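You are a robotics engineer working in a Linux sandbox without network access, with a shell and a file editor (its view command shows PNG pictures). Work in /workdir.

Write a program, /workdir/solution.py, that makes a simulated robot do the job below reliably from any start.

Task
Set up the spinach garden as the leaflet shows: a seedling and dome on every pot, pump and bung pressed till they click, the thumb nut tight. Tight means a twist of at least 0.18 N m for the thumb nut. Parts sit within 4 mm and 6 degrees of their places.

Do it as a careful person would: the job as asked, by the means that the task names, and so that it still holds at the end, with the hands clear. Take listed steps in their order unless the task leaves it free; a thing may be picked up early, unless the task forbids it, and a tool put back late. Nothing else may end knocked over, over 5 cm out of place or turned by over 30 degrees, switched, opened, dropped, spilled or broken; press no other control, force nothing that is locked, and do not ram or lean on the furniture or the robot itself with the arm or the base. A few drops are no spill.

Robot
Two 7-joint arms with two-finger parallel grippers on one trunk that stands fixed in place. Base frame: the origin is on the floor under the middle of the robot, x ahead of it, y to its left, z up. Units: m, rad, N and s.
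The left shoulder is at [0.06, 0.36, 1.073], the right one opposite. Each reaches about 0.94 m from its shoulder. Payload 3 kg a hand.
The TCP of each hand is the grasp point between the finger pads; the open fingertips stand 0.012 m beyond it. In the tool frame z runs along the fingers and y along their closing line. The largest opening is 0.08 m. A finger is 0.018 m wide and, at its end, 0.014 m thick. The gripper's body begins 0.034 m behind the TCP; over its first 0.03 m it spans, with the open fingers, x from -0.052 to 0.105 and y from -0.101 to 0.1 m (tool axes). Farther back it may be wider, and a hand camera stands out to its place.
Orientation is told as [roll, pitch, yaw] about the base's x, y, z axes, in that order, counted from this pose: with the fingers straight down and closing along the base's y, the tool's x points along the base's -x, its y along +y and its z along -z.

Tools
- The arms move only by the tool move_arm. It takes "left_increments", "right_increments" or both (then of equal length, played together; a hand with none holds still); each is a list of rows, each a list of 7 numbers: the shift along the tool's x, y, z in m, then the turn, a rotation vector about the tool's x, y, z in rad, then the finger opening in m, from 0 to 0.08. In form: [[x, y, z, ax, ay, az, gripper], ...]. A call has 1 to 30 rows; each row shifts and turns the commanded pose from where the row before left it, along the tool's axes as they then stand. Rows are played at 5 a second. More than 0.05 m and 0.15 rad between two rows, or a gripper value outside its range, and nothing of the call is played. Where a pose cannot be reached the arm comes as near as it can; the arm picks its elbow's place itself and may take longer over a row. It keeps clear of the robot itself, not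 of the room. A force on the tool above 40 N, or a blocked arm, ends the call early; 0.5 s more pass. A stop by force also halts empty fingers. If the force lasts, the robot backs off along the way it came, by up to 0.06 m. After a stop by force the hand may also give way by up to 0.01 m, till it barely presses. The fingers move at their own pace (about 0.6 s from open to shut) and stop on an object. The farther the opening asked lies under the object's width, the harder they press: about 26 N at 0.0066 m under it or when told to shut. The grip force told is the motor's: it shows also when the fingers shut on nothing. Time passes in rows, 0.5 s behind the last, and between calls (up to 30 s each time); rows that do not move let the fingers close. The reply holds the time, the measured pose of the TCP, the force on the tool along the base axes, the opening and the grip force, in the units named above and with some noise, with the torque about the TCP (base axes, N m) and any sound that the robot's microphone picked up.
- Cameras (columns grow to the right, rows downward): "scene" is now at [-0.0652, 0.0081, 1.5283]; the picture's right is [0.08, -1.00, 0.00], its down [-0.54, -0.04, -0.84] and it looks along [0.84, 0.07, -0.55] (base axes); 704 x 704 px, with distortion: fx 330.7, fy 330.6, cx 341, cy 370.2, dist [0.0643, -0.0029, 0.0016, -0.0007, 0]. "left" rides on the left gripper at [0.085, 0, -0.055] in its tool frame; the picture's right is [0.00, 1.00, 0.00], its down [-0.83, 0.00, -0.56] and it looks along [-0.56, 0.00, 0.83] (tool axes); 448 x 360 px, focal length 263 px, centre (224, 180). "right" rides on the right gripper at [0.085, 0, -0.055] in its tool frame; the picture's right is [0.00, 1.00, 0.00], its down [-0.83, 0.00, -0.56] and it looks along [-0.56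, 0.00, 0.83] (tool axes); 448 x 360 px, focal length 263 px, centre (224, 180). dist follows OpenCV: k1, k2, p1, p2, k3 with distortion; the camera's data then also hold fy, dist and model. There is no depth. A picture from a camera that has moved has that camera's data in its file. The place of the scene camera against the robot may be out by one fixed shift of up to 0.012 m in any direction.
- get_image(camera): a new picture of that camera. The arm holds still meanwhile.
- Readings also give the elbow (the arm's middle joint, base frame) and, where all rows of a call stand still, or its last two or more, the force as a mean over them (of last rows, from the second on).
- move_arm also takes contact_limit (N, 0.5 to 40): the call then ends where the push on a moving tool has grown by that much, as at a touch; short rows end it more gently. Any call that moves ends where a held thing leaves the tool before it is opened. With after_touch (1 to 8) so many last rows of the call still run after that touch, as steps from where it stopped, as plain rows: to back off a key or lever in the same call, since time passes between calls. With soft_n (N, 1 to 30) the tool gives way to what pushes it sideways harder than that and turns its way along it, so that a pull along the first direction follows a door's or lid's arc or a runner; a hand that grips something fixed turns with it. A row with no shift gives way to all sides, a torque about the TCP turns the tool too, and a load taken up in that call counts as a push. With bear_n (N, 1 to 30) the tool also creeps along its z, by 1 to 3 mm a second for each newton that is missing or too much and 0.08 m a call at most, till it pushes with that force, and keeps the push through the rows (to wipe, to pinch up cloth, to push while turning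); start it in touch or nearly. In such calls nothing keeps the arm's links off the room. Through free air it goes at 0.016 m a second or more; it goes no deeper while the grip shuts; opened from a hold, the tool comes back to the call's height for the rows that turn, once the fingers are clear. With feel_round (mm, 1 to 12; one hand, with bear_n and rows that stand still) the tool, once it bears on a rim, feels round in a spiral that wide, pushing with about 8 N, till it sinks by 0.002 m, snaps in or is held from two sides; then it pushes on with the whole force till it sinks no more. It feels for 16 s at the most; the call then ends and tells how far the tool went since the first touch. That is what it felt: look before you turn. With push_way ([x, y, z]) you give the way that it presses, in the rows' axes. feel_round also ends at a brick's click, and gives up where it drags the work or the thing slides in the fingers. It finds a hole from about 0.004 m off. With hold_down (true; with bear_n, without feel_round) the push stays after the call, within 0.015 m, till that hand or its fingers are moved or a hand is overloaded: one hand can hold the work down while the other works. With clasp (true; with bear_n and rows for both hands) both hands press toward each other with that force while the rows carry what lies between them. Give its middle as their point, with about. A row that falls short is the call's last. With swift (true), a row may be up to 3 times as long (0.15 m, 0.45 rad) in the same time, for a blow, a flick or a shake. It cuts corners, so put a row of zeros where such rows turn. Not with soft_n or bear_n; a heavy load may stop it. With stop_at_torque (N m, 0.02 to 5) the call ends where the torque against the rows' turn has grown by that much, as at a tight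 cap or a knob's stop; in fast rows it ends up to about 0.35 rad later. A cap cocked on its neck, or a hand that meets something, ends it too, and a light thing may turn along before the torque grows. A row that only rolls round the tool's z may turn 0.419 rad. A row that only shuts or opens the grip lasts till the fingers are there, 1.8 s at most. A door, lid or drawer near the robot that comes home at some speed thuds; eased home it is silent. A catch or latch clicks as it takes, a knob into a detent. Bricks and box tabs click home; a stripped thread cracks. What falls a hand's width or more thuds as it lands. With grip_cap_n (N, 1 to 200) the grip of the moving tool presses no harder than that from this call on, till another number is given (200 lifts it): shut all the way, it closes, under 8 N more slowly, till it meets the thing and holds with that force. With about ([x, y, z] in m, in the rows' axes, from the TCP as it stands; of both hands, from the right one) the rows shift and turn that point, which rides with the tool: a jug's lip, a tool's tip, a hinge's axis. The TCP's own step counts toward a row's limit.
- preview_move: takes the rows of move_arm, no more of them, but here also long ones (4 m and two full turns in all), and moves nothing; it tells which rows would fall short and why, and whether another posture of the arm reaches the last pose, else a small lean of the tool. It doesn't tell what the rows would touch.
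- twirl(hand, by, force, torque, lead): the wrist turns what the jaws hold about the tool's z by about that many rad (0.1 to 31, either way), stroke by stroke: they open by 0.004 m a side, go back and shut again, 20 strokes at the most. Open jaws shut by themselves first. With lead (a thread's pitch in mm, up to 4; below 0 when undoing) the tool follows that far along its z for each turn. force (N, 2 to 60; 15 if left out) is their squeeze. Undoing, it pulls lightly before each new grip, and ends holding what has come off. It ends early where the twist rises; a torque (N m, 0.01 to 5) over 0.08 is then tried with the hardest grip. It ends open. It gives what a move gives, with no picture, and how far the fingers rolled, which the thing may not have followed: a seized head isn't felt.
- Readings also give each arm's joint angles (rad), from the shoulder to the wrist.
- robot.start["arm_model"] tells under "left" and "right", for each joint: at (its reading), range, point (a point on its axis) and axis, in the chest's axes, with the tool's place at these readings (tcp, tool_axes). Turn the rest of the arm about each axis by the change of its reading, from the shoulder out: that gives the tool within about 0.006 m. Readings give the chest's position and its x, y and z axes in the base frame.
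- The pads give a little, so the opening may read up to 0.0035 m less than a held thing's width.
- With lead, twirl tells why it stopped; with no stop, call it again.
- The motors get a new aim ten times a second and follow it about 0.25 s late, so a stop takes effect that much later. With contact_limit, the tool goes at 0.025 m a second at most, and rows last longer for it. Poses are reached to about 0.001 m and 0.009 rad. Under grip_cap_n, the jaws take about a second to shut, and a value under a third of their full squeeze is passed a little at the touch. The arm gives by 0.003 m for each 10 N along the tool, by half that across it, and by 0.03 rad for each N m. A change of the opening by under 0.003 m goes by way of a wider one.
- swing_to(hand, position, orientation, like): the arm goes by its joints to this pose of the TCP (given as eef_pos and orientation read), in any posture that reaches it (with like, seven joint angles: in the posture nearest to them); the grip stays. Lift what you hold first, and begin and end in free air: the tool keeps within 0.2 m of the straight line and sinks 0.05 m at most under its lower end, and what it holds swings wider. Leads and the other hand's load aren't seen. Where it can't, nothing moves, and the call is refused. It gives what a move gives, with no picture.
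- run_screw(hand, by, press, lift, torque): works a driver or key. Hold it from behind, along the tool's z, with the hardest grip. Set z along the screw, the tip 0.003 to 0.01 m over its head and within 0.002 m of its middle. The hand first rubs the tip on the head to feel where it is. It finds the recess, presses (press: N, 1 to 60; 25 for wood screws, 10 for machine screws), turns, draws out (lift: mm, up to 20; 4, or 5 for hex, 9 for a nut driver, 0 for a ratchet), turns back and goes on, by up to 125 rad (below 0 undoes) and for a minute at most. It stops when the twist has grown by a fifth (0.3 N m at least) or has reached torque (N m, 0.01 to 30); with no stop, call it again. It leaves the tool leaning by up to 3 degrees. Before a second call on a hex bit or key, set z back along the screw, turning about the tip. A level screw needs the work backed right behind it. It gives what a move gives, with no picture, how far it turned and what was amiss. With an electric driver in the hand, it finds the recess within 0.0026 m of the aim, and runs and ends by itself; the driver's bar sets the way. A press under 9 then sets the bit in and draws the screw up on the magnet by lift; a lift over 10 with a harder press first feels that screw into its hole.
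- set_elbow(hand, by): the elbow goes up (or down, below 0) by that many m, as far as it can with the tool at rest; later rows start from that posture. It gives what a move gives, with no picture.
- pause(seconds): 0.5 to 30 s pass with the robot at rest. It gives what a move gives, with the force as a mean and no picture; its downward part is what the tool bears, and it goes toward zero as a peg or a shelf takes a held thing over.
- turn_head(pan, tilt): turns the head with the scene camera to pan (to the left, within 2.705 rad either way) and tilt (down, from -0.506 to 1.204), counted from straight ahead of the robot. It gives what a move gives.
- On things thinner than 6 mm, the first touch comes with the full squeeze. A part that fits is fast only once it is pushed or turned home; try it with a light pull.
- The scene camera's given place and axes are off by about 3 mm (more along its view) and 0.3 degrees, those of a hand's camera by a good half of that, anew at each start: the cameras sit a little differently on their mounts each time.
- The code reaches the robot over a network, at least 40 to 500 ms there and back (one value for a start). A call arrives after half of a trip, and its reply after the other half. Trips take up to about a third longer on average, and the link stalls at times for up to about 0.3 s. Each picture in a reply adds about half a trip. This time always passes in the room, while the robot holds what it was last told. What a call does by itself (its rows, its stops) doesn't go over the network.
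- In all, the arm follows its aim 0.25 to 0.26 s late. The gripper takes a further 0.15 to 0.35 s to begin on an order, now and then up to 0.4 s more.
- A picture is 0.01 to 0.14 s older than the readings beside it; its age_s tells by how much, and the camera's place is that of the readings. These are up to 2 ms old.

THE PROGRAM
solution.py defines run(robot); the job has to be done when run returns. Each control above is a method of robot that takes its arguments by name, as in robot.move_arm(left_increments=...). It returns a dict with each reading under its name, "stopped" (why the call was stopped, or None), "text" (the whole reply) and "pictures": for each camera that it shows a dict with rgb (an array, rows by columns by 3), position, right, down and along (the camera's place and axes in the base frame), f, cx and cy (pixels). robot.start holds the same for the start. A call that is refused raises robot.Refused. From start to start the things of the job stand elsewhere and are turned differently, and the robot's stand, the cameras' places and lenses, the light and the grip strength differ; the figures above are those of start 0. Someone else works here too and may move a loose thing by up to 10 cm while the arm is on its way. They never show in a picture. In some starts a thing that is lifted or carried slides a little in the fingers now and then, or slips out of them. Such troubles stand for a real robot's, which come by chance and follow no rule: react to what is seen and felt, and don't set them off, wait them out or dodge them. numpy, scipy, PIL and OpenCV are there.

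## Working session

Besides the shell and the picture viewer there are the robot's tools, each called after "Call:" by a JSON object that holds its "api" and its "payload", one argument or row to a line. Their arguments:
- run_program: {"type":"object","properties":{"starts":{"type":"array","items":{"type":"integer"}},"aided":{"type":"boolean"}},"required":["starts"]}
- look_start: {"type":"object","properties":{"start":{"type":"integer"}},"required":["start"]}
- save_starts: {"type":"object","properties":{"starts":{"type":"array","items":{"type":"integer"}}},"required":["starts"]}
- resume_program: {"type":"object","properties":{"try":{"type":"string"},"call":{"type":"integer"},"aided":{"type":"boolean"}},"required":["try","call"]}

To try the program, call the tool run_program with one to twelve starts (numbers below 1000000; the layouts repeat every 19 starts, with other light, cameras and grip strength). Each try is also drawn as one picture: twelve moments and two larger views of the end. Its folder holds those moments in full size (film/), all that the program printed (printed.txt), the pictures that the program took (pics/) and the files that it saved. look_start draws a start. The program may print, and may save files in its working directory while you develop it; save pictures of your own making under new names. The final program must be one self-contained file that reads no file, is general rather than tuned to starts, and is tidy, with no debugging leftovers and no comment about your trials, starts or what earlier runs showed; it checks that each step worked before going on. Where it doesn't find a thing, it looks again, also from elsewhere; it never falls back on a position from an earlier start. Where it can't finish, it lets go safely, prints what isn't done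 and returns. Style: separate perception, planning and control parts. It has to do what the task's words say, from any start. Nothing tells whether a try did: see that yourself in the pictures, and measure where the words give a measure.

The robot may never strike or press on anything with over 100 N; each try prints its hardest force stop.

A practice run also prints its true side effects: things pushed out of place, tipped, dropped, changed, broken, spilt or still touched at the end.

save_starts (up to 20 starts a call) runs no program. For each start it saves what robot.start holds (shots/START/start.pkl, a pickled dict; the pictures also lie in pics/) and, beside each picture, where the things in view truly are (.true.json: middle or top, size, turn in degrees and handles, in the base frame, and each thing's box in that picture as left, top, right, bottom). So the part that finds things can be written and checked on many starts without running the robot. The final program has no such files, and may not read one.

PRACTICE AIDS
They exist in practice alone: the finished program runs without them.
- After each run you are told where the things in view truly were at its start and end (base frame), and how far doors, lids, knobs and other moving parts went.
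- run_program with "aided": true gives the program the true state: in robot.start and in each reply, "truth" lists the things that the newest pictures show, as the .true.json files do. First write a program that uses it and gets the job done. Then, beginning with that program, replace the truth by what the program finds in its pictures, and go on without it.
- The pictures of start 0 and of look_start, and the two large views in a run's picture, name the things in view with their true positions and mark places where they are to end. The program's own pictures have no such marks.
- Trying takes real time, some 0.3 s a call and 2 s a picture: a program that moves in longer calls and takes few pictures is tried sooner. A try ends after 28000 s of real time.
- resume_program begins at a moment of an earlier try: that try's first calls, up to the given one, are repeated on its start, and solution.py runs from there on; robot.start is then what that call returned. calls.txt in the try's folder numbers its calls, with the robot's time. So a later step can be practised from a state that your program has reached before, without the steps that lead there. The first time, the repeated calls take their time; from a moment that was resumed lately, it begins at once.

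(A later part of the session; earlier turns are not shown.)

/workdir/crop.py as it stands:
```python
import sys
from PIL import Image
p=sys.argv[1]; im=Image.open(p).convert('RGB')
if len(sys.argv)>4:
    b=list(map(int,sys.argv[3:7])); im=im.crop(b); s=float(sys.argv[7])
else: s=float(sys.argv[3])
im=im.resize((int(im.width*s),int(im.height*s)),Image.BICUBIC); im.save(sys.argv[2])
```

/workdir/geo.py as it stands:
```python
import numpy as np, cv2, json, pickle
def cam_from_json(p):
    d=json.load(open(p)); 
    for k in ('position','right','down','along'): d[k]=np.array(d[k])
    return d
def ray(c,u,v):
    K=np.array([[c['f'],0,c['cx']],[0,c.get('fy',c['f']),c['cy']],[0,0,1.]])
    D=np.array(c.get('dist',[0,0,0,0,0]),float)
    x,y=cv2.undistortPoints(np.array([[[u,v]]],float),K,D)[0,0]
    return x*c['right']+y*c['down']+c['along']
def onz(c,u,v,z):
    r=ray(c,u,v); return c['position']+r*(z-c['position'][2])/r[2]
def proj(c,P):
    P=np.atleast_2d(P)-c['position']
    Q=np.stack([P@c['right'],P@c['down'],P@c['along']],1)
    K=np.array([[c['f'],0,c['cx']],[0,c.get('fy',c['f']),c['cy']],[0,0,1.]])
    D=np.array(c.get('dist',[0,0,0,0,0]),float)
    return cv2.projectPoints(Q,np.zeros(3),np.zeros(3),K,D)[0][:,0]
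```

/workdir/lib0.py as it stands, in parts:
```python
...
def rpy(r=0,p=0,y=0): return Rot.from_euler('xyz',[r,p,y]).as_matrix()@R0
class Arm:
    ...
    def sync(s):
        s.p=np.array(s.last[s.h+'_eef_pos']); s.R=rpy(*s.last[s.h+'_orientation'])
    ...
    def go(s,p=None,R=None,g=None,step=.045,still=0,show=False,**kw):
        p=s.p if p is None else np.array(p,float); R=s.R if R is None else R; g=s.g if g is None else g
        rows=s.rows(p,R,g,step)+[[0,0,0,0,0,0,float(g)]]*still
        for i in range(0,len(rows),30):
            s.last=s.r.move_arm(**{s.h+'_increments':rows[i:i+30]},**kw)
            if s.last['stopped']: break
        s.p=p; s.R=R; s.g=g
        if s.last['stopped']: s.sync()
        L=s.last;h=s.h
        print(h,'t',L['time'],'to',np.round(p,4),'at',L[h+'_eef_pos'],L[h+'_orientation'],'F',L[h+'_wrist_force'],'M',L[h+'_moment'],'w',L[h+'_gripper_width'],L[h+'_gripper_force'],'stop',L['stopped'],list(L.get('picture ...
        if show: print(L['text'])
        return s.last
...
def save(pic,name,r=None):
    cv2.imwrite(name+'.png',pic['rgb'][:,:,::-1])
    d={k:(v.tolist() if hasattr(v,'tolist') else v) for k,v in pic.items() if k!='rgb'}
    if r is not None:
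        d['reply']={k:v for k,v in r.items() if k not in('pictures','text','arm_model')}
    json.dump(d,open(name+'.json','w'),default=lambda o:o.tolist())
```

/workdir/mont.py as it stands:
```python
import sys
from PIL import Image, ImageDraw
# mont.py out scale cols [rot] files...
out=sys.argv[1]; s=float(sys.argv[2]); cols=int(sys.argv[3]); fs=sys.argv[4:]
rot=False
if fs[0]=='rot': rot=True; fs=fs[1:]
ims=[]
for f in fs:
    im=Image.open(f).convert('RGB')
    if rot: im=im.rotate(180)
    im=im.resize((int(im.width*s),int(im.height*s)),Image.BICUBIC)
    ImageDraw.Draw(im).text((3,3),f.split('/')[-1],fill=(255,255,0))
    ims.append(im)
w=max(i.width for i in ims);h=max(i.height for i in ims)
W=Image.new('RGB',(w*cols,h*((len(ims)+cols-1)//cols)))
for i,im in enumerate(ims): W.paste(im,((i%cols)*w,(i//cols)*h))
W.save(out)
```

View /workdir/tmp/a.png

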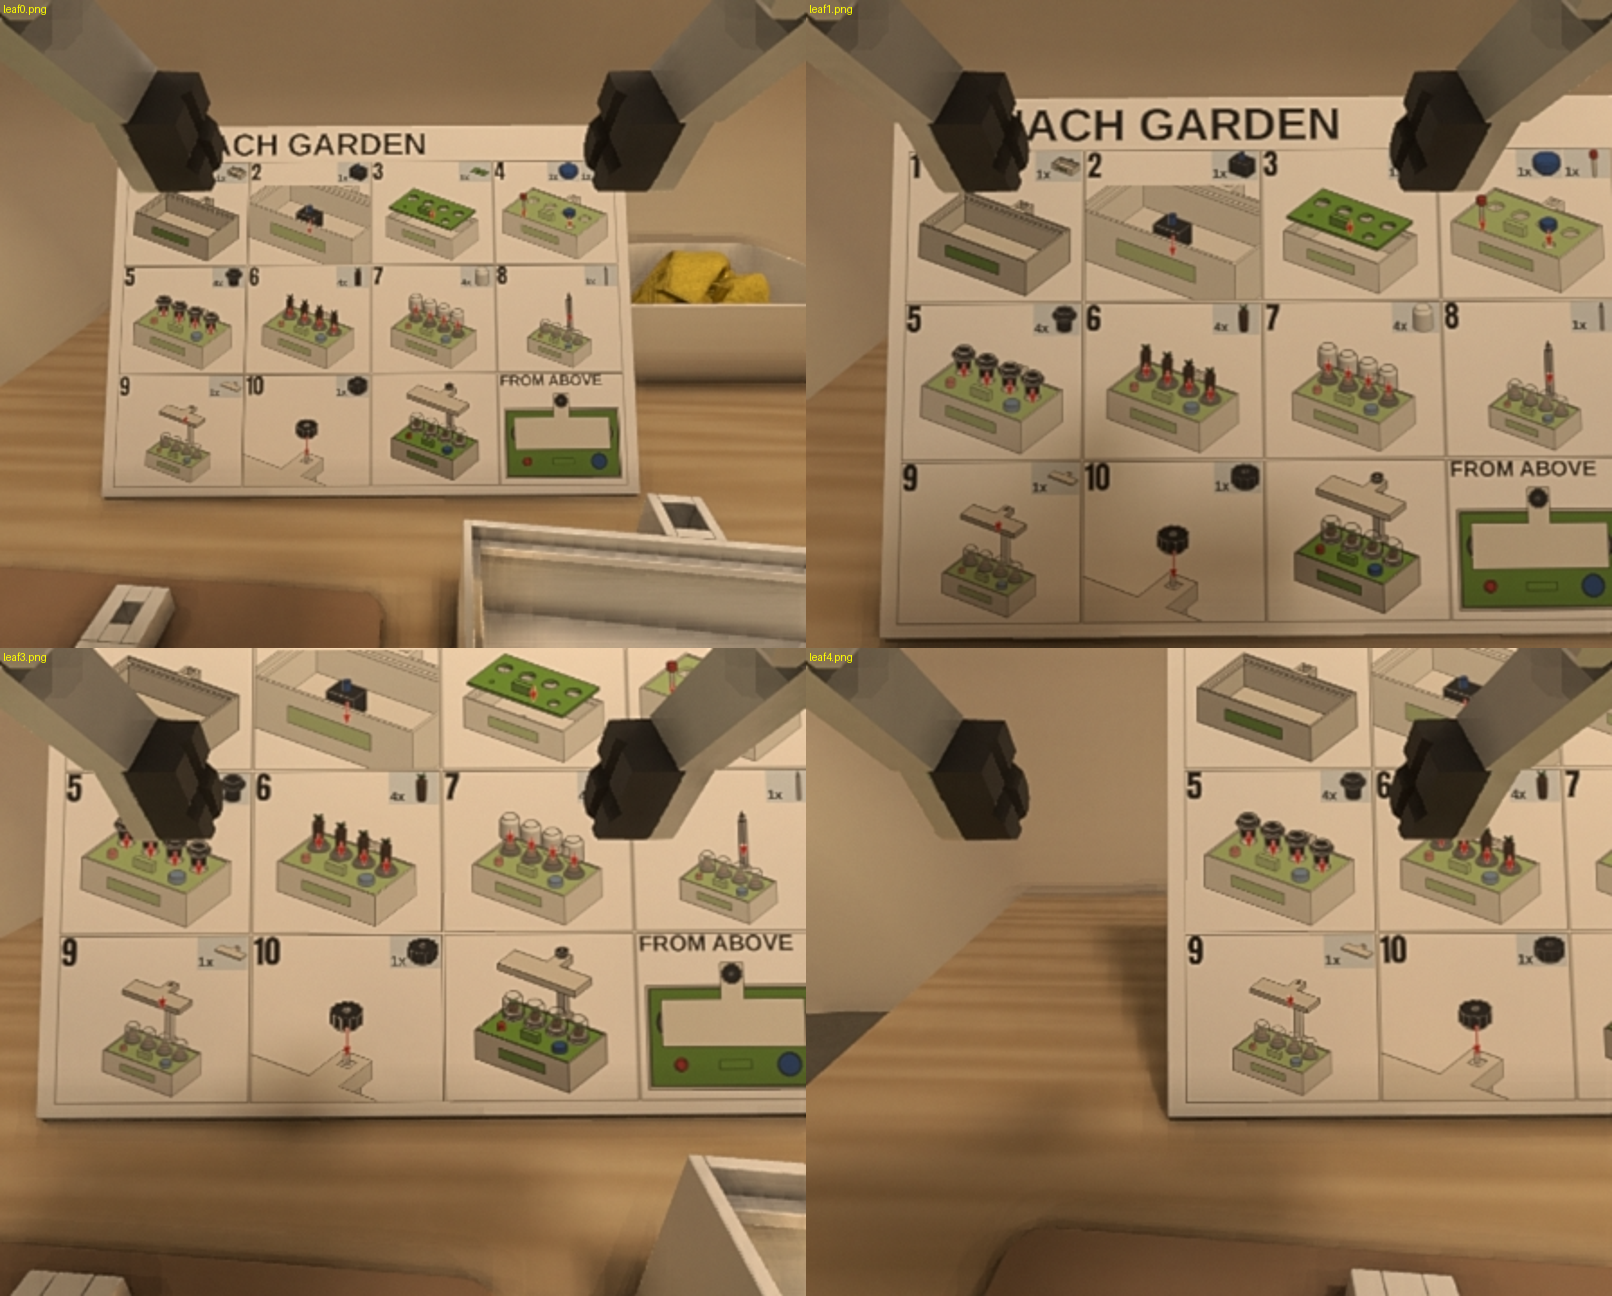

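View /workdir/tmp/b.png

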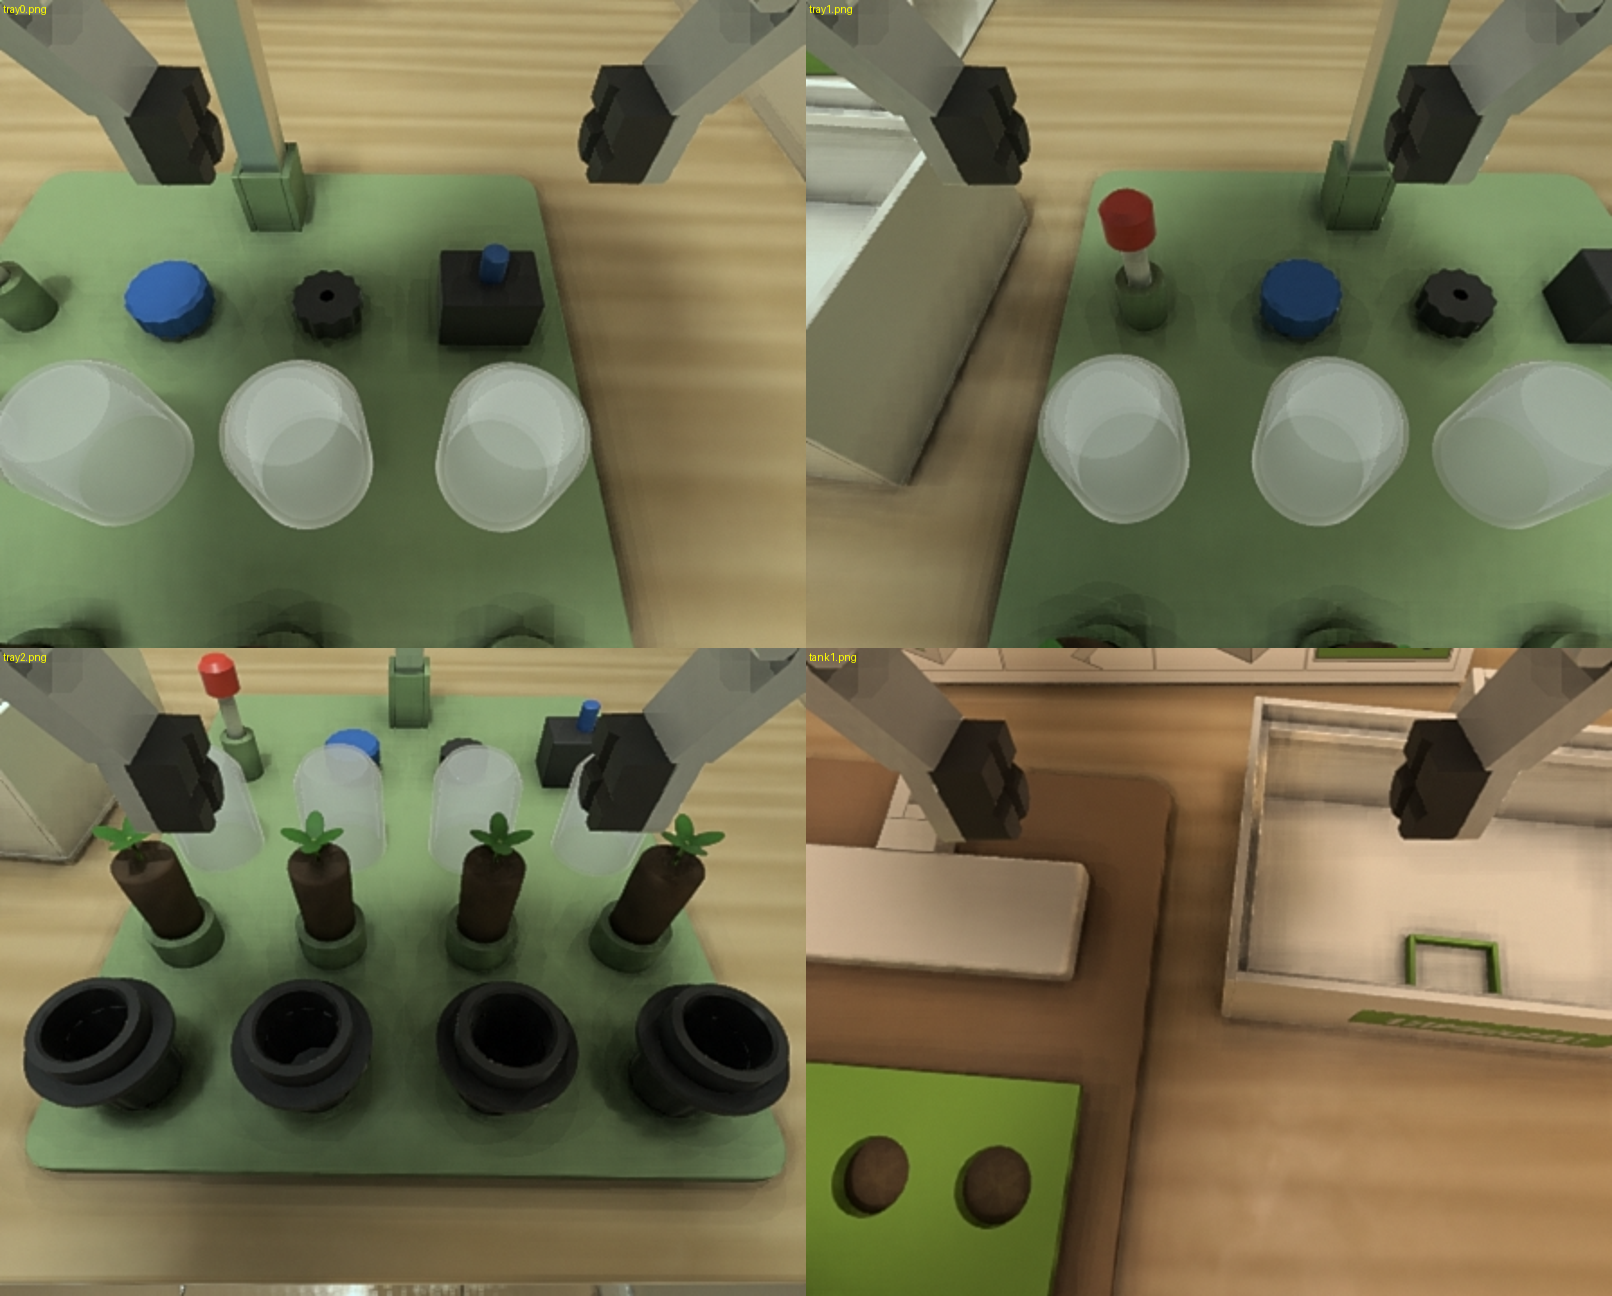

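View /workdir/runs/002_start0/film.png

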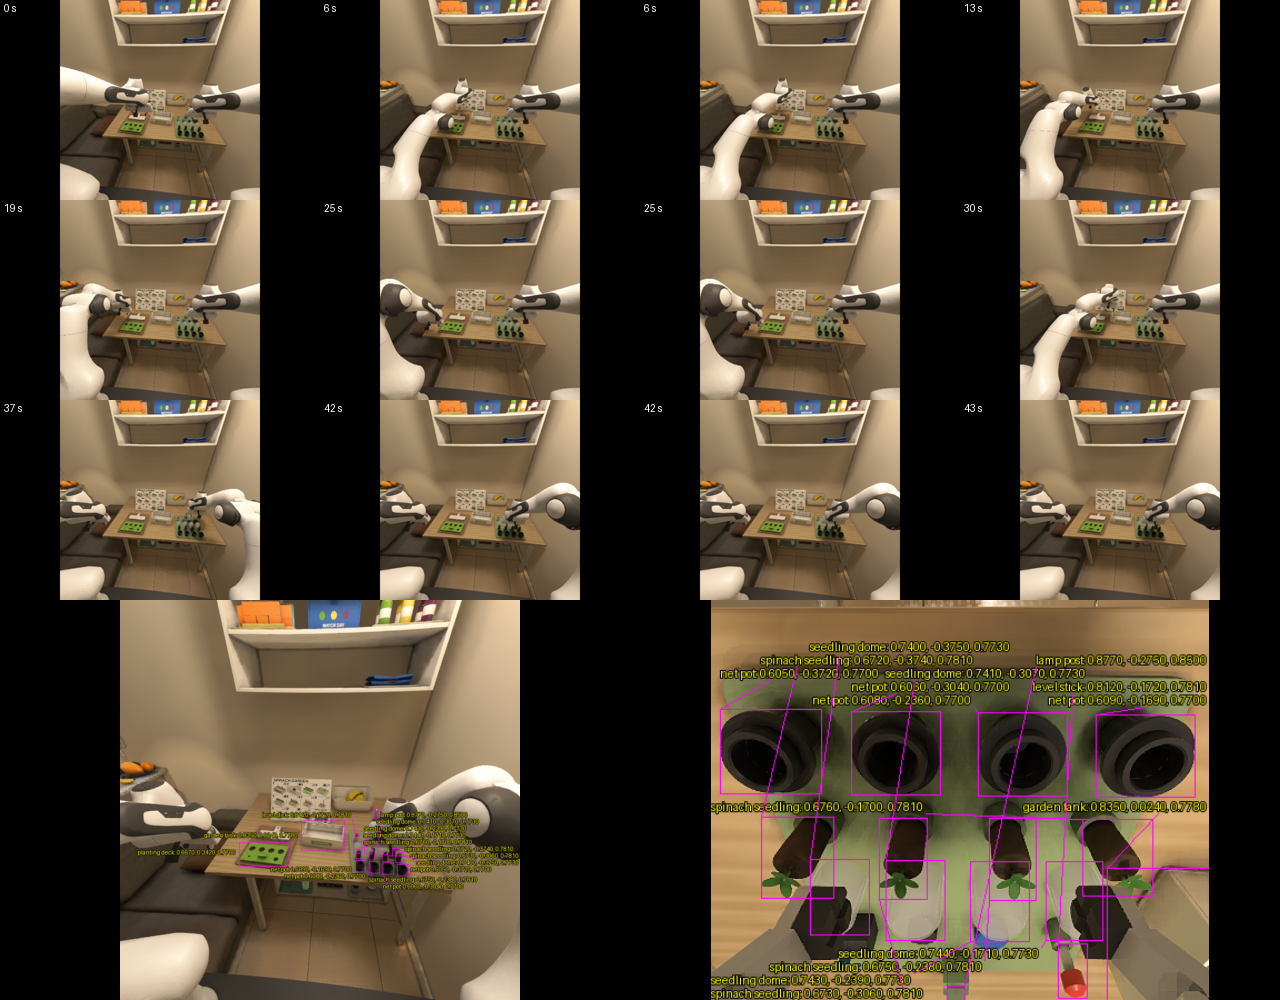

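```bash
cd /workdir
cat > kin.py <<'E'
import numpy as np, pickle
from scipy.spatial.transform import Rotation as Rot
from scipy.optimize import least_squares
d=pickle.load(open('/workdir/shots/0/start.pkl','rb')); AM=d['arm_model']; C=np.array([0,0,1.073])
def fk(h,q):
    m=AM[h]; R=np.eye(3); t=np.zeros(3); pts=[]
    for i in range(7):
        p=np.array(m['point'][i]); pts.append(R@p+t+C)
        Ri=Rot.from_rotvec(np.array(m['axis'][i])*(q[i]-m['at'][i])).as_matrix()
        t=t+R@(p-Ri@p); R=R@Ri
    return R@np.array(m['tcp'])+t+C, R@np.array(m['tool_axes']).T, pts
def ik(h,p,R,q0=None):
    m=AM[h]; q0=np.array(m['at']) if q0 is None else q0; rg=np.array(m['range'])
    def f(q):
        a,B,_=fk(h,q); return np.r_[a-p,.2*Rot.from_matrix(B@R.T).as_rotvec(),1e-4*(q-q0)]
    r=least_squares(f,q0,bounds=(rg[:,0],rg[:,1])); return r.x,np.linalg.norm(r.fun[:6])
if __name__=='__main__':
    from lib0 import rpy
    for h,p in [('right',(.835,.024,.78)),('right',(.92,.02,.98)),('right',(.74,0.02,.98)),('right',(.74,0.02,1.02)),('right',(.70,0.02,1.02)),('left',(.74,0.02,1.02)),('right',(.68,.1,.83)),('right',(.6,.1,.83)),('right',(.82,-.16,.81)),('right',(.89,-.27,.9))]:
        for pit in (0,-.3,-.6):
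            q,e=ik(h,np.array(p),rpy(0,pit,0)); print(h,p,pit,round(e,4),np.round(q,2))
E
python3 kin.py
```

```text
right (0.835, 0.024, 0.78) 0 0.0456 [ 0.46  1.45  0.01  0.47 -0.01  1.07  0.46]
right (0.835, 0.024, 0.78) -0.3 0.0126 [ 0.52  1.49 -0.14  0.47 -0.01  0.89  0.53]
right (0.835, 0.024, 0.78) -0.6 0.0 [ 0.61  1.33 -0.25  0.88 -0.2   0.44  0.77]
right (0.92, 0.02, 0.98) 0 0.0991 [ 0.41  1.22  0.01  0.47 -0.01  1.12  0.42]
right (0.92, 0.02, 0.98) -0.3 0.0639 [ 0.47  1.25 -0.13  0.47 -0.01  0.96  0.45]
right (0.92, 0.02, 0.98) -0.6 0.0334 [ 0.53  1.3  -0.29  0.47 -0.01  0.76  0.53]
right (0.74, 0.02, 0.98) 0 0.0 [ 0.47  0.9   0.07  0.93 -0.06  1.31  0.53]
right (0.74, 0.02, 0.98) -0.3 0.0 [ 0.53  0.69  0.01  1.38 -0.21  0.83  0.66]
right (0.74, 0.02, 0.98) -0.6 0.0 [ 0.7   0.62 -0.21  1.61 -0.44  0.45  0.91]
right (0.74, 0.02, 1.02) 0 0.0 [ 0.47  0.9   0.07  0.83 -0.06  1.42  0.53]
right (0.74, 0.02, 1.02) -0.3 0.0 [ 0.52  0.65  0.02  1.34 -0.21  0.91  0.65]
right (0.74, 0.02, 1.02) -0.6 0.0 [ 0.65  0.56 -0.14  1.59 -0.46  0.52  0.9 ]
right (0.7, 0.02, 1.02) 0 0.0 [ 0.47  0.69  0.1   1.18 -0.07  1.27  0.57]
right (0.7, 0.02, 1.02) -0.3 0.0 [ 0.52  0.53  0.05  1.53 -0.25  0.84  0.7 ]
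right (0.7, 0.02, 1.02) -0.6 0.0 [ 0.65  0.46 -0.11  1.74 -0.57  0.5   1.01]
left (0.74, 0.02, 1.02) 0 0.0 [ 0.42  0.77  0.08  1.05 -0.06  1.32  0.49]
left (0.74, 0.02, 1.02) -0.3 0.0 [ 0.47  0.57  0.02  1.46 -0.2   0.85  0.6 ]
left (0.74, 0.02, 1.02) -0.6 0.0 [ 0.6   0.5  -0.14  1.69 -0.47  0.46  0.86]
right (0.68, 0.1, 0.83) 0 0.0 [ 0.6   1.03  0.06  1.09 -0.06  1.03  0.66]
right (0.68, 0.1, 0.83) -0.3 0.0 [ 0.73  0.9  -0.09  1.41 -0.21  0.61  0.84]
right (0.68, 0.1, 0.83) -0.6 0.0 [ 1.04  0.93 -0.47  1.58 -0.24  0.27  1.05]
right (0.6, 0.1, 0.83) 0 0.0 [ 0.64  0.79  0.08  1.52 -0.08  0.83  0.75]
right (0.6, 0.1, 0.83) -0.3 0.0 [ 0.83  0.73 -0.12  1.73 -0.27  0.49  0.97]
right (0.6, 0.1, 0.83) -0.6 0.0 [ 1.32  0.85 -0.63  1.86 -0.12  0.17  1.07]
right (0.82, -0.16, 0.81) 0 0.0 [ 0.24  1.14  0.04  0.93 -0.04  1.07  0.27]
right (0.82, -0.16, 0.81) -0.3 0.0 [ 0.29  0.96 -0.04  1.36 -0.1   0.53  0.35]
right (0.82, -0.16, 0.81) -0.6 0.0 [ 0.48  0.96 -0.26  1.56 -0.04  0.07  0.43]
right (0.89, -0.27, 0.9) 0 0.0196 [ 0.11  1.28  0.01  0.47 -0.01  1.33  0.11]
right (0.89, -0.27, 0.9) -0.3 0.0 [ 0.11  1.    0.01  1.04 -0.06  0.8   0.15]
right (0.89, -0.27, 0.9) -0.6 0.0 [ 0.15  0.9  -0.06  1.37 -0.09  0.28  0.21]
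```

```bash
cd /workdir; python3 - <<'E'
s=open('lib0.py').read()
s=s.replace("""        p=s.p if p is None else np.array(p,float); R=s.R if R is None else R; g=s.g if g is None else g
""","""        p=s.p if p is None else np.array(p,float); R=s.R if R is None else R; g=s.g if g is None else g
        s.sync()
""")
s=s.replace("print(h,'t',L['time'],'to',np.round(p,4),'at',L[h+'_eef_pos'],L[h+'_orientation'],'F',L[h+'_wrist_force'],'M',L[h+'_moment'],'w',L[h+'_gripper_width'],L[h+'_gripper_force'],'stop',L['stopped'],list(L.get('pictures',{})))",
"print(h[0],L['time'],'to',np.round(p,4),'err',np.round((np.array(L[h+'_eef_pos'])-p)*1000,1),np.round(Rot.from_matrix(rpy(*L[h+'_orientation'])@R.T).as_rotvec(),3),'F',L[h+'_wrist_force'],'M',L[h+'_moment'],'w',L[h+'_gripper_width'],L[h+'_gripper_force'],L['stopped'] or '',[l for l in L['text'].split('\\n') if 'sound' in l.lower() or 'heard' in l.lower()] or '')")
open('lib0.py','w').write(s)
E
cat lib0.py > solution.py; cat >> solution.py <<'E'
def run(robot):
    L=Arm(robot,'left'); R=Arm(robot,'right')
    D=np.radians
    R.go([.5,-.35,1.08])
    L.go([.65,.25,1.0])
    k=0
    for t,views in [([.83,.32,.765],[(.2,34,0),(.17,55,0),(.19,45,50),(.19,45,-50),(.18,60,-80)]),
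                    ([.67,.34,.76],[(.22,34,0),(.22,10,0),(.2,55,0),(.22,40,60),(.22,40,-60)]),
                    ([.82,.024,.78],[(.27,34,-10),(.25,45,-10),(.25,45,-50),(.22,55,-80),(.3,25,-20)])]:
        for d,e,a in views:
            L.look(t,d,D(e),D(a),name=f'L{k:02d}'); k+=1
        L.go(L.p+[0,0,.06])
    L.go([.55,.35,1.05],rpy())
    k=0
    R.go([.7,-.3,1.0])
    for t,views in [([.80,-.35,.765],[(.17,34,0),(.17,50,0),(.17,50,60),(.17,60,85)]),
                    ([.81,-.2,.77],[(.17,34,0),(.17,50,0),(.17,50,-40)]),
                    ([.64,-.27,.78],[(.19,34,0),(.2,10,0),(.17,60,0),(.24,60,80)]),
                    ([.877,-.275,.93],[(.16,55,0),(.16,70,0),(.16,65,45)])]:
        for d,e,a in views:
            R.look(t,d,D(e),D(a),name=f'R{k:02d}'); k+=1
        R.go(R.p+[-.03,0,.06])
    for i in range(4):
        r=robot.move_arm(right_increments=[[0,0,0,0,0,0,.08]]); print(r['right_eef_pos'],r['right_orientation'])
    for i in range(4):
        r=robot.move_arm(right_increments=[[0,0.0005,0,0,0,0,.08]]); print(r['right_eef_pos'],r['right_orientation'])
    r=robot.get_image(camera='scene'); save(r['pictures']['scene'],'scene1')
E
python3 - <<'E'
import sys; sys.path.insert(0,'/workdir')
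from kin import *; from lib0 import rpy
D=np.radians
def look(target,dist,elev,az):
    R=rpy(0,-(elev-np.arctan2(.561,.828)),az)
    al=R@np.array([-.561,0,.828]); c=np.array(target)-dist*al
    return c-R@np.array([.085,0,-.055]),R
for h,S in [('left',[([.83,.32,.765],[(.2,34,0),(.17,55,0),(.19,45,50),(.19,45,-50),(.18,60,-80)]),
                    ([.67,.34,.76],[(.22,34,0),(.22,10,0),(.2,55,0),(.22,40,60),(.22,40,-60)]),
                    ([.82,.024,.78],[(.27,34,-10),(.25,45,-10),(.25,45,-50),(.22,55,-80),(.3,25,-20)])]),
  ('right',[([.80,-.35,.765],[(.17,34,0),(.17,50,0),(.17,50,60),(.17,60,85)]),
                    ([.81,-.2,.77],[(.17,34,0),(.17,50,0),(.17,50,-40)]),
                    ([.64,-.27,.78],[(.19,34,0),(.2,10,0),(.17,60,0),(.24,60,80)]),
                    ([.877,-.275,.93],[(.16,55,0),(.16,70,0),(.16,65,45)])])]:
  for t,views in S:
    for d,e,a in views:
        p,R=look(t,d,D(e),D(a)); q,err=ik(h,p,R)
        box=np.array([[x,y,z] for x in(-.052,.105) for y in(-.1,.1) for z in(-.034,-.064)])@R.T+p
        print(h,t,d,e,a,np.round(p,3),round(err,4),round(q[3],2),np.round(box.min(0),3),np.round(box.max(0),3))
E
```

```text
left [0.83, 0.32, 0.765] 0.2 34 0 [0.803 0.32  0.876] 0.0 1.31 [0.698 0.22  0.91 ] [0.855 0.42  0.94 ]
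left [0.83, 0.32, 0.765] 0.17 55 0 [0.79  0.32  0.841] 0.0 1.74 [0.669 0.22  0.836] [0.826 0.42  0.92 ]
left [0.83, 0.32, 0.765] 0.19 45 50 [0.804 0.289 0.861] 0.0 1.43 [0.653 0.136 0.875] [0.909 0.387 0.934]
left [0.83, 0.32, 0.765] 0.19 45 -50 [0.804 0.351 0.861] 0.0 1.47 [0.653 0.253 0.875] [0.909 0.504 0.934]
left [0.83, 0.32, 0.765] 0.18 60 -80 [0.82  0.375 0.843] 0.0 1.25 [0.701 0.326 0.827] [0.924 0.512 0.923]
left [0.67, 0.34, 0.76] 0.22 34 0 [0.632 0.34  0.887] 0.0 2.14 [0.527 0.24  0.921] [0.684 0.44  0.951]
left [0.67, 0.34, 0.76] 0.22 10 0 [0.687 0.34  0.892] 0.0 1.46 [0.605 0.24  0.902] [0.761 0.44  0.993]
left [0.67, 0.34, 0.76] 0.2 55 0 [0.605 0.34  0.854] 0.0 2.46 [0.484 0.24  0.848] [0.642 0.44  0.932]
left [0.67, 0.34, 0.76] 0.22 40 60 [0.644 0.296 0.883] 0.0 2.11 [0.502 0.149 0.906] [0.755 0.387 0.952]
left [0.67, 0.34, 0.76] 0.22 40 -60 [0.644 0.384 0.883] 0.0 2.13 [0.502 0.293 0.906] [0.755 0.531 0.952]
left [0.82, 0.024, 0.78] 0.27 34 -10 [0.755 0.035 0.949] 0.0 1.1 [ 0.634 -0.072  0.983] [0.824 0.152 1.013]
left [0.82, 0.024, 0.78] 0.25 45 -10 [0.738 0.038 0.919] 0.0 1.49 [ 0.608 -0.068  0.932] [0.8   0.157 0.992]
left [0.82, 0.024, 0.78] 0.25 45 -50 [0.767 0.088 0.919] 0.0 1.43 [ 0.616 -0.011  0.932] [0.872 0.24  0.992]
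left [0.82, 0.024, 0.78] 0.22 55 -80 [0.806 0.104 0.885] 0.0 1.23 [0.686 0.051 0.879] [0.911 0.24  0.963]
left [0.82, 0.024, 0.78] 0.3 25 -20 [0.772 0.042 0.984] 0.0116 0.47 [ 0.645 -0.073  1.009] [0.863 0.169 1.064]
right [0.8, -0.35, 0.765] 0.17 34 0 [ 0.79  -0.35   0.851] 0.0 1.4 [ 0.685 -0.45   0.885] [ 0.842 -0.25   0.915]
right [0.8, -0.35, 0.765] 0.17 50 0 [ 0.767 -0.35   0.845] 0.0 1.8 [ 0.648 -0.45   0.849] [ 0.807 -0.25   0.92 ]
right [0.8, -0.35, 0.765] 0.17 50 60 [ 0.783 -0.379  0.845] 0.0 1.58 [ 0.637 -0.532  0.849] [ 0.89  -0.294  0.92 ]
right [0.8, -0.35, 0.765] 0.17 60 85 [ 0.796 -0.397  0.838] 0.0 1.34 [ 0.686 -0.527  0.822] [ 0.898 -0.356  0.918]
right [0.81, -0.2, 0.77] 0.17 34 0 [ 0.8   -0.2    0.856] 0.0 1.22 [ 0.695 -0.3    0.89 ] [ 0.852 -0.1    0.92 ]
right [0.81, -0.2, 0.77] 0.17 50 0 [ 0.777 -0.2    0.85 ] 0.0 1.66 [ 0.658 -0.3    0.854] [ 0.817 -0.1    0.925]
right [0.81, -0.2, 0.77] 0.17 50 -40 [ 0.784 -0.179  0.85 ] 0.0 1.48 [ 0.629 -0.281  0.854] [ 0.88  -0.026  0.925]
right [0.64, -0.27, 0.78] 0.19 34 0 [ 0.619 -0.27   0.882] 0.0 2.16 [ 0.514 -0.37   0.916] [ 0.671 -0.17   0.947]
right [0.64, -0.27, 0.78] 0.2 10 0 [ 0.66  -0.27   0.892] 0.0 1.58 [ 0.578 -0.37   0.902] [ 0.734 -0.17   0.993]
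right [0.64, -0.27, 0.78] 0.17 60 0 [ 0.593 -0.27   0.853] 0.0 2.51 [ 0.471 -0.37   0.837] [ 0.625 -0.17   0.933]
right [0.64, -0.27, 0.78] 0.24 60 80 [ 0.621 -0.376  0.888] 0.0 2.18 [ 0.502 -0.514  0.872] [ 0.725 -0.327  0.968]
right [0.877, -0.275, 0.93] 0.16 55 0 [ 0.845 -0.275  1.001] 0.0 1.42 [ 0.724 -0.375  0.995] [ 0.881 -0.175  1.079]
right [0.877, -0.275, 0.93] 0.16 70 0 [ 0.828 -0.275  0.99 ] 0.0 1.73 [ 0.705 -0.375  0.956] [ 0.85  -0.175  1.072]
right [0.877, -0.275, 0.93] 0.16 65 45 [ 0.846 -0.306  0.994] 0.0 1.46 [ 0.688 -0.464  0.969] [ 0.936 -0.216  1.076]
```

```bash
cd /workdir; sed -i 's/R.go(R.p+\[-.03,0,.06\])/R.go(R.p+[-.08,0,.07]); R.go([.7,-.3,1.0],rpy())/; s/,(.3,25,-20)\]/]/' solution.py
```

```text
(no output)
```

Call:
{"api": "run_program", "payload": {
  "starts": [0]
}}

```text
start 0: the program ran to its end; ended at 110 s after 80 calls; force stops 0; side effects: none; picture: runs/003_start0/film.png
truly, at the start (base frame, m): garden tank middle [0.835, 0.024, 0.778], turned -96.0 degrees; planting deck middle [0.667, 0.342, 0.77], turned -95.0 degrees; net pot middle [0.609, -0.169, 0.77], turned -91.0 degrees; spinach seedling middle [0.676, -0.17, 0.781], turned -91.0 degrees; seedling dome middle [0.744, -0.171, 0.773], turned -91.0 degrees; net pot middle [0.608, -0.236, 0.77], turned -91.0 degrees; spinach seedling middle [0.675, -0.238, 0.781], turned -91.0 degrees; seedling dome middle [0.743, -0.239, 0.773], turned -91.0 degrees; net pot middle [0.606, -0.304, 0.77], turned -91.0 degrees; spinach seedling middle [0.673, -0.306, 0.781], turned -91.0 degrees; seedling dome middle [0.741, -0.307, 0.773], turned -91.0 degrees; net pot middle [0.605, -0.372, 0.77], turned -91.0 degrees; spinach seedling middle [0.672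, -0.374, 0.781], turned -91.0 degrees; seedling dome middle [0.74, -0.375, 0.773], turned -91.0 degrees; level stick middle [0.812, -0.172, 0.781], turned -91.0 degrees; lamp post middle [0.877, -0.275, 0.85], turned -91.0 degrees
truly, at the end (base frame, m): garden tank middle [0.835, 0.024, 0.778], turned -96.0 degrees; planting deck middle [0.667, 0.342, 0.77], turned -95.0 degrees; net pot middle [0.609, -0.169, 0.77], turned -91.0 degrees; spinach seedling middle [0.676, -0.17, 0.781], turned -91.0 degrees; seedling dome middle [0.744, -0.171, 0.773], turned -91.0 degrees; net pot middle [0.608, -0.236, 0.77], turned -91.0 degrees; spinach seedling middle [0.675, -0.238, 0.781], turned -91.0 degrees; seedling dome middle [0.743, -0.239, 0.773], turned -91.0 degrees; net pot middle [0.606, -0.304, 0.77], turned -91.0 degrees; spinach seedling middle [0.673, -0.306, 0.781], turned -91.0 degrees; seedling dome middle [0.741, -0.307, 0.773], turned -91.0 degrees; net pot middle [0.605, -0.372, 0.77], turned -91.0 degrees; spinach seedling middle [0.672, -0.374, 0.781], turned -91.0 degrees; seedling dome middle [0.74, -0.375, 0.773], turned -91.0 degrees; level stick middle [0.812, -0.172, 0.781], turned -91.0 degrees; lamp post middle [0.877, -0.275, 0.85], turned -91.0 degrees
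 0.001] F [-1.0, 0.5, -0.2] M [0.0, 0.0, 0.0] w 0.0801 0.1  
r 78.5 to [ 0.7 -0.3  1. ] err [-1.6  0.7  0.3] [0.006 0.003 0.004] F [-0.7, 0.1, -0.4] M [0.0, 0.0, 0.03] w 0.0801 0.1  
r 80.2 to [ 0.6186 -0.27    0.8824] err [ 2.2 -0.4 -1.5] [-0.007 -0.    -0.009] F [0.1, -0.9, 0.0] M [-0.02, -0.03, -0.02] w 0.0801 0.1  
r 82.2 to [ 0.6604 -0.27    0.8921] err [-0.7 -0.2  0.6] [0.005 0.001 0.001] F [0.3, -0.5, 1.0] M [0.03, 0.02, 0.01] w 0.0801 0.1  
r 84.9 to [ 0.5932 -0.27    0.8526] err [-0.6  0.2 -0.4] [ 0.    -0.005  0.003] F [-0.1, -1.3, 0.2] M [0.04, 0.01, 0.0] w 0.0801 0.0  
r 88.3 to [ 0.6214 -0.3758  0.8876] err [-16.7  65.1 -19.1] [-0.018  0.002 -0.758] F [0.2, 0.2, 1.4] M [0.0, 0.0, -0.01] w 0.0801 0.0 stopped in row 6 (right hand): the arm was blocked (forearm on something outside); the commanded pose is now the measured one 
r 90.3 to [ 0.5247 -0.3107  0.9385] err [ 1.1 -0.4 -1.6] [-0.004 -0.003 -0.002] F [0.4, -0.8, -0.1] M [0.1, 0.03, 0.05] w 0.0801 0.1  
r 92.3 to [ 0.7 -0.3  1. ] err [-1.8  1.1  2.1] [ 0.006  0.007 -0.005] F [-0.6, 0.4, -0.1] M [0.01, -0.01, -0.03] w 0.0801 0.0  
r 94.1 to [ 0.8449 -0.275   1.0007] err [ 0.1  0.9 -0.1] [-0.003 -0.001  0.005] F [0.1, 0.3, -1.0] M [-0.02, -0.05, 0.03] w 0.0801 0.0  
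r 96.0 to [ 0.8277 -0.275   0.99  ] err [ 0.6 -0.3  0.4] [ 0.002 -0.004 -0.002] F [0.5, -0.2, -0.2] M [0.0, -0.01, 0.06] w 0.0801 0.2  
r 98.4 to [ 0.846  -0.306   0.9941] err [-5.3 10.3 -0.9] [ 0.002 -0.025 -0.239] F [-0.5, -0.8, -0.7] M [0.0, 0.01, 0.04] w 0.0801 0.0 stopped in row 6 (right hand): the arm was blocked; the commanded pose is now the measured one 
r 100.0 to [ 0.7607 -0.2957  1.0632] err [ 78.7   1.4 -69.6] [0.001 0.001 0.003] F [-0.3, -0.5, -0.4] M [0.03, -0.01, -0.02] w 0.0801 0.1 stopped in row 2 (right hand): the arm was blocked (forearm on something outside); the commanded pose is now the measured one 
r 101.1 to [ 0.7 -0.3  1. ] err [137.8   7.4  -6.5] [ 0.145 -0.547  0.541] F [0.3, -0.1, 0.6] M [-0.01, -0.01, -0.02] w 0.0801 0.2 stopped in row 2 (right hand): the arm was blocked; the commanded pose is now the measured one 
[0.8378, -0.2929, 0.993] [-0.012, -0.559, 0.559]
[0.8378, -0.2929, 0.993] [-0.012, -0.559, 0.559]
[0.8378, -0.2929, 0.993] [-0.012, -0.559, 0.559]
[0.8378, -0.2929, 0.993] [-0.012, -0.559, 0.559]
[0.8377, -0.2927, 0.993] [-0.012, -0.559, 0.557]
[0.8377, -0.2927, 0.993] [-0.012, -0.559, 0.557]
[0.8366, -0.2913, 0.9925] [-0.01, -0.557, 0.559]
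[0.8366, -0.2913, 0.9924] [-0.01, -0.557, 0.559]
```

```bash
cd /workdir/runs/003_start0; cut -c1-150 printed.txt | head -34; ls film; python3 ../../mont.py ../../tmp/a.png 0.75 3 film/0[6-9]*.png film/1*.png; python3 - <<'E'
import json,glob
for f in sorted(glob.glob('R*.json')):
    r=json.load(open(f))['reply']; print(f,r['right_elbow'],r['right_joint angles'])
for f in sorted(glob.glob('L*.json')):
    r=json.load(open(f))['reply']; print(f,r['left_elbow'],r['left_joint angles'])
E
```

```text
r 1.3 to [ 0.5  -0.35  1.08] err [ 0.  -0.3  0.8] [ 0.002 -0.002  0.   ] F [0.8, -0.6, 0.2] M [0.02, 0.03, -0.02] w 0.0801 0.0  
l 3.0 to [0.65 0.25 1.  ] err [-0.3 -0.5  0.5] [-0.002  0.004  0.   ] F [-0.7, -0.8, 0.9] M [0.02, -0.03, 0.0] w 0.08 0.1  
l 5.0 to [0.803  0.32   0.8757] err [0.5 0.4 1. ] [-0.    -0.    -0.002] F [0.0, 0.0, -0.7] M [0.0, 0.03, -0.02] w 0.08 0.0  
l 7.1 to [0.7897 0.32   0.8414] err [-0.2  0.2 -0.9] [ 0.001 -0.006  0.002] F [-0.3, 0.4, 0.0] M [0.01, -0.03, 0.02] w 0.08 0.1  
l 9.9 to [0.804  0.289  0.8614] err [-0.4  0.  -0. ] [ 0.005  0.002 -0.001] F [0.6, -0.1, -0.1] M [0.04, -0.02, 0.0] w 0.08 0.1  
l 14.0 to [0.804  0.351  0.8614] err [-0.2  0.6 -0.7] [-0.003  0.    -0.006] F [-0.3, -0.1, 0.5] M [0.0, -0.02, 0.05] w 0.08 0.1  
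l 16.3 to [0.8204 0.3746 0.8426] err [ 0.3 -0.6  0.9] [ 0.004 -0.006  0.003] F [0.3, 0.3, -0.1] M [0.02, -0.02, 0.0] w 0.08 0.1  
l 18.3 to [0.8204 0.3746 0.9026] err [-0.1  0.4  0.9] [-0.006  0.001 -0.001] F [0.3, -0.2, -0.2] M [0.03, -0.03, 0.0] w 0.08 0.0  
l 21.4 to [0.6318 0.34   0.8872] err [ 0.2 -1.  -0.7] [0.005 0.001 0.007] F [0.3, 0.7, -0.2] M [-0.02, 0.02, 0.0] w 0.08 0.0  
l 24.1 to [0.6869 0.34   0.8918] err [ 0.1 -0.1 -0.5] [-0.005  0.002 -0.005] F [0.3, 1.5, 0.3] M [-0.05, -0.01, 0.0] w 0.08 0.0  
l 27.4 to [0.6052 0.34   0.8536] err [1.  0.2 0.6] [ 0.002  0.002 -0.001] F [-0.3, -0.2, 0.4] M [-0.03, 0.01, -0.01] w 0.08 0.1  
l 30.4 to [0.6444 0.2956 0.8826] err [ 0.  -0.5 -0.1] [-0.001 -0.002  0.004] F [-0.3, -0.3, -0.3] M [-0.02, -0.05, 0.01] w 0.08 0.0  
l 34.8 to [0.6444 0.3844 0.8826] err [-0.7  1.   0.4] [-0.001  0.002 -0.002] F [0.5, 0.5, -1.1] M [-0.02, -0.02, 0.02] w 0.08 0.1  
l 36.8 to [0.6444 0.3844 0.9426] err [-0.3 -0.7 -0.5] [-0.    -0.    -0.002] F [-1.0, -0.1, -0.1] M [-0.03, -0.02, -0.02] w 0.08 0.1  
l 39.4 to [0.7549 0.0355 0.9487] err [ 1.  -0.3 -1.3] [0.006 0.004 0.004] F [-0.2, 0.8, 0.5] M [-0.03, 0.01, 0.0] w 0.08 0.1  
l 41.2 to [0.7383 0.0384 0.9188] err [1.4 0.1 0.8] [-0.004 -0.006  0.001] F [-0.6, -0.6, 0.7] M [-0.03, -0.03, 0.01] w 0.08 0.1  
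l 43.6 to [0.7667 0.0875 0.9188] err [-0.4 -0.1 -0.2] [-0.004 -0.001 -0.009] F [-0.5, 0.1, -0.4] M [0.0, 0.02, 0.03] w 0.08 0.0  
l 45.7 to [0.8059 0.104  0.8851] err [-1.   0.9  1.5] [0.001 0.005 0.005] F [-0.6, 0.6, 0.7] M [-0.01, -0.01, 0.02] w 0.08 0.1  
l 47.5 to [0.8059 0.104  0.9451] err [-0.1 -0.8 -0.4] [ 0.002 -0.002 -0.   ] F [-0.1, 0.7, 0.3] M [0.01, -0.02, -0.03] w 0.08 0.0  
l 50.8 to [0.55 0.35 1.05] err [-0.5  0.9 -0.7] [ 0.003 -0.002  0.005] F [-0.9, 0.1, -0.2] M [-0.01, 0.02, 0.03] w 0.08 0.0  
r 53.4 to [ 0.7 -0.3  1. ] err [ 0.4 -1.1  0.4] [ 0.     0.    -0.002] F [0.2, 0.5, -0.1] M [-0.03, -0.02, -0.01] w 0.0801 0.0  
r 55.4 to [ 0.7898 -0.35    0.8508] err [-0.7  1.3 -0.3] [ 0. -0.  0.] F [1.0, 0.2, -0.4] M [0.01, -0.01, 0.01] w 0.0801 0.0  
r 57.9 to [ 0.7666 -0.35    0.8446] err [ 0.4  0.2 -1.3] [ 0.002  0.003 -0.001] F [-0.4, 0.3, 0.7] M [-0.01, -0.02, 0.01] w 0.0801 0.0  
r 60.9 to [ 0.7833 -0.379   0.8446] err [-0.5 -0.4 -0.3] [-0.002 -0.001  0.006] F [0.0, 0.8, -0.3] M [0.01, -0.04, -0.03] w 0.0801 0.0  
r 63.3 to [ 0.7959 -0.3966  0.8376] err [-1.1  2.8  1. ] [-0.018  0.004 -0.034] F [1.0, -0.4, 0.0] M [0.01, -0.02, 0.01] w 0.0801 0.1 stopped in row 4
r 64.8 to [ 0.7148 -0.3938  0.9086] err [ 79.8   1.1 -69.9] [-0.     0.    -0.002] F [-0.1, 0.6, -0.2] M [0.0, -0.05, 0.02] w 0.0801 0.1 stopped in ro
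r 67.9 to [ 0.7 -0.3  1. ] err [ 0.1 -0.5  0.4] [-0.004 -0.002 -0.003] F [0.8, -0.4, -1.3] M [0.07, 0.01, 0.0] w 0.0801 0.0  
r 69.7 to [ 0.7998 -0.2     0.8558] err [-0.1  1.3  1.3] [ 0.004  0.005 -0.   ] F [0.1, 0.2, 0.6] M [-0.03, 0.01, 0.02] w 0.0801 0.0  
r 71.7 to [ 0.7766 -0.2     0.8496] err [-0.6 -0.3 -1.2] [ 0.    -0.002  0.005] F [-0.1, -1.1, 0.8] M [-0.03, 0.02, 0.0] w 0.0801 0.0  
r 74.4 to [ 0.7844 -0.1785  0.8496] err [ 0.1 -0.5  0.2] [-0.001 -0.001  0.   ] F [-0.3, -0.1, -1.1] M [0.03, -0.01, -0.02] w 0.0801 0.1  
r 76.5 to [ 0.7044 -0.1785  0.9196] err [ 0.1 -0.1 -0. ] [ 0.001 -0.002  0.001] F [-1.0, 0.5, -0.2] M [0.0, 0.0, 0.0] w 0.0801 0.1  
r 78.5 to [ 0.7 -0.3  1. ] err [-1.6  0.7  0.3] [0.006 0.003 0.004] F [-0.7, 0.1, -0.4] M [0.0, 0.0, 0.03] w 0.0801 0.1  
r 80.2 to [ 0.6186 -0.27    0.8824] err [ 2.2 -0.4 -1.5] [-0.007 -0.    -0.009] F [0.1, -0.9, 0.0] M [-0.02, -0.03, -0.02] w 0.0801 0.1  
r 82.2 to [ 0.6604 -0.27    0.8921] err [-0.7 -0.2  0.6] [0.005 0.001 0.001] F [0.3, -0.5, 1.0] M [0.03, 0.02, 0.01] w 0.0801 0.1  
00_0s.png
01_14s.png
02_21s.png
03_35s.png
04_48s.png
05_53s.png
06_68s.png
07_74s.png
08_85s.png
09_98s.png
10_104s.png
11_110s.pngTraceback (most recent call last):
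  File "<stdin>", line 3, in <module>
KeyError: 'right_elbow'
```

View /workdir/tmp/a.png

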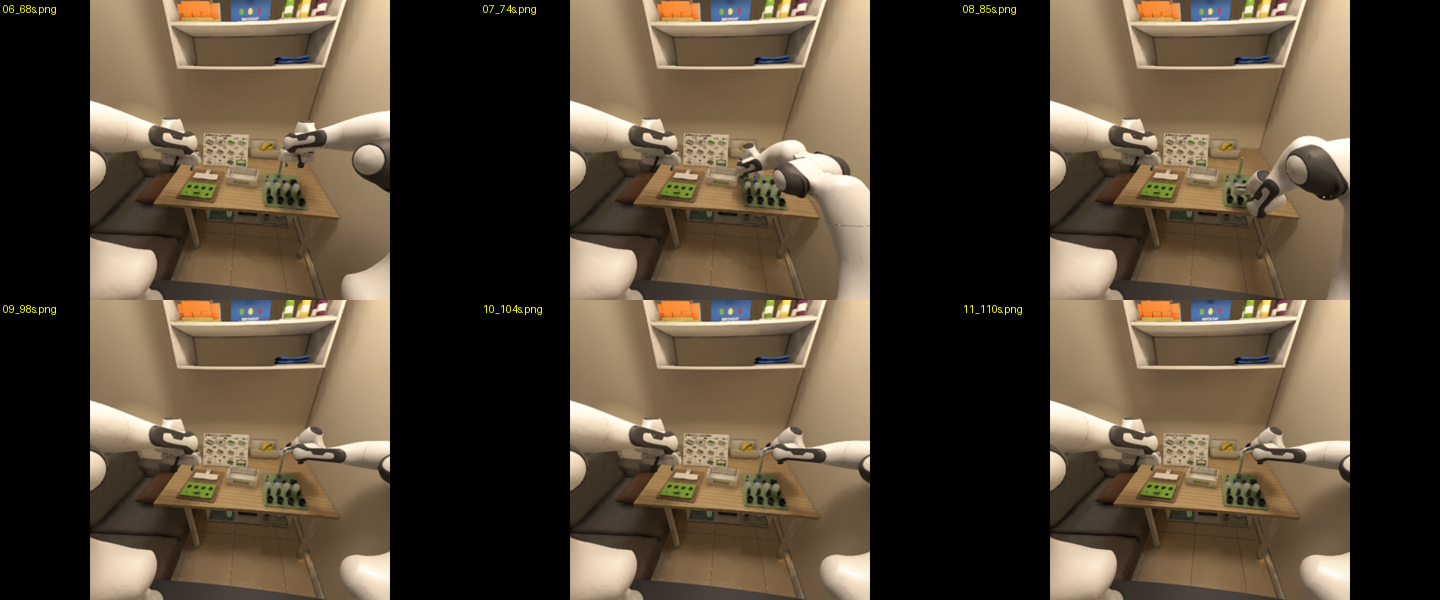

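```bash
cd /workdir/runs/003_start0; cat R00.json; echo; python3 ../../mont.py ../../tmp/a.png 1.15 3 rot L0[0-8].png;  python3 ../../mont.py ../../tmp/b.png 1.6 2 rot L1[0-3].png
```

```text
{"position": [0.7037, -0.3485, 0.9064], "right": [0.0016, 1.0, -0.0007], "down": [0.8276, -0.0009, 0.5612], "along": [0.5612, -0.0015, -0.8276], "f": 263.1, "cx": 224.0, "cy": 180.0, "age_s": 0.034, "reply": {"stopped": null, "taken": ""}}
```

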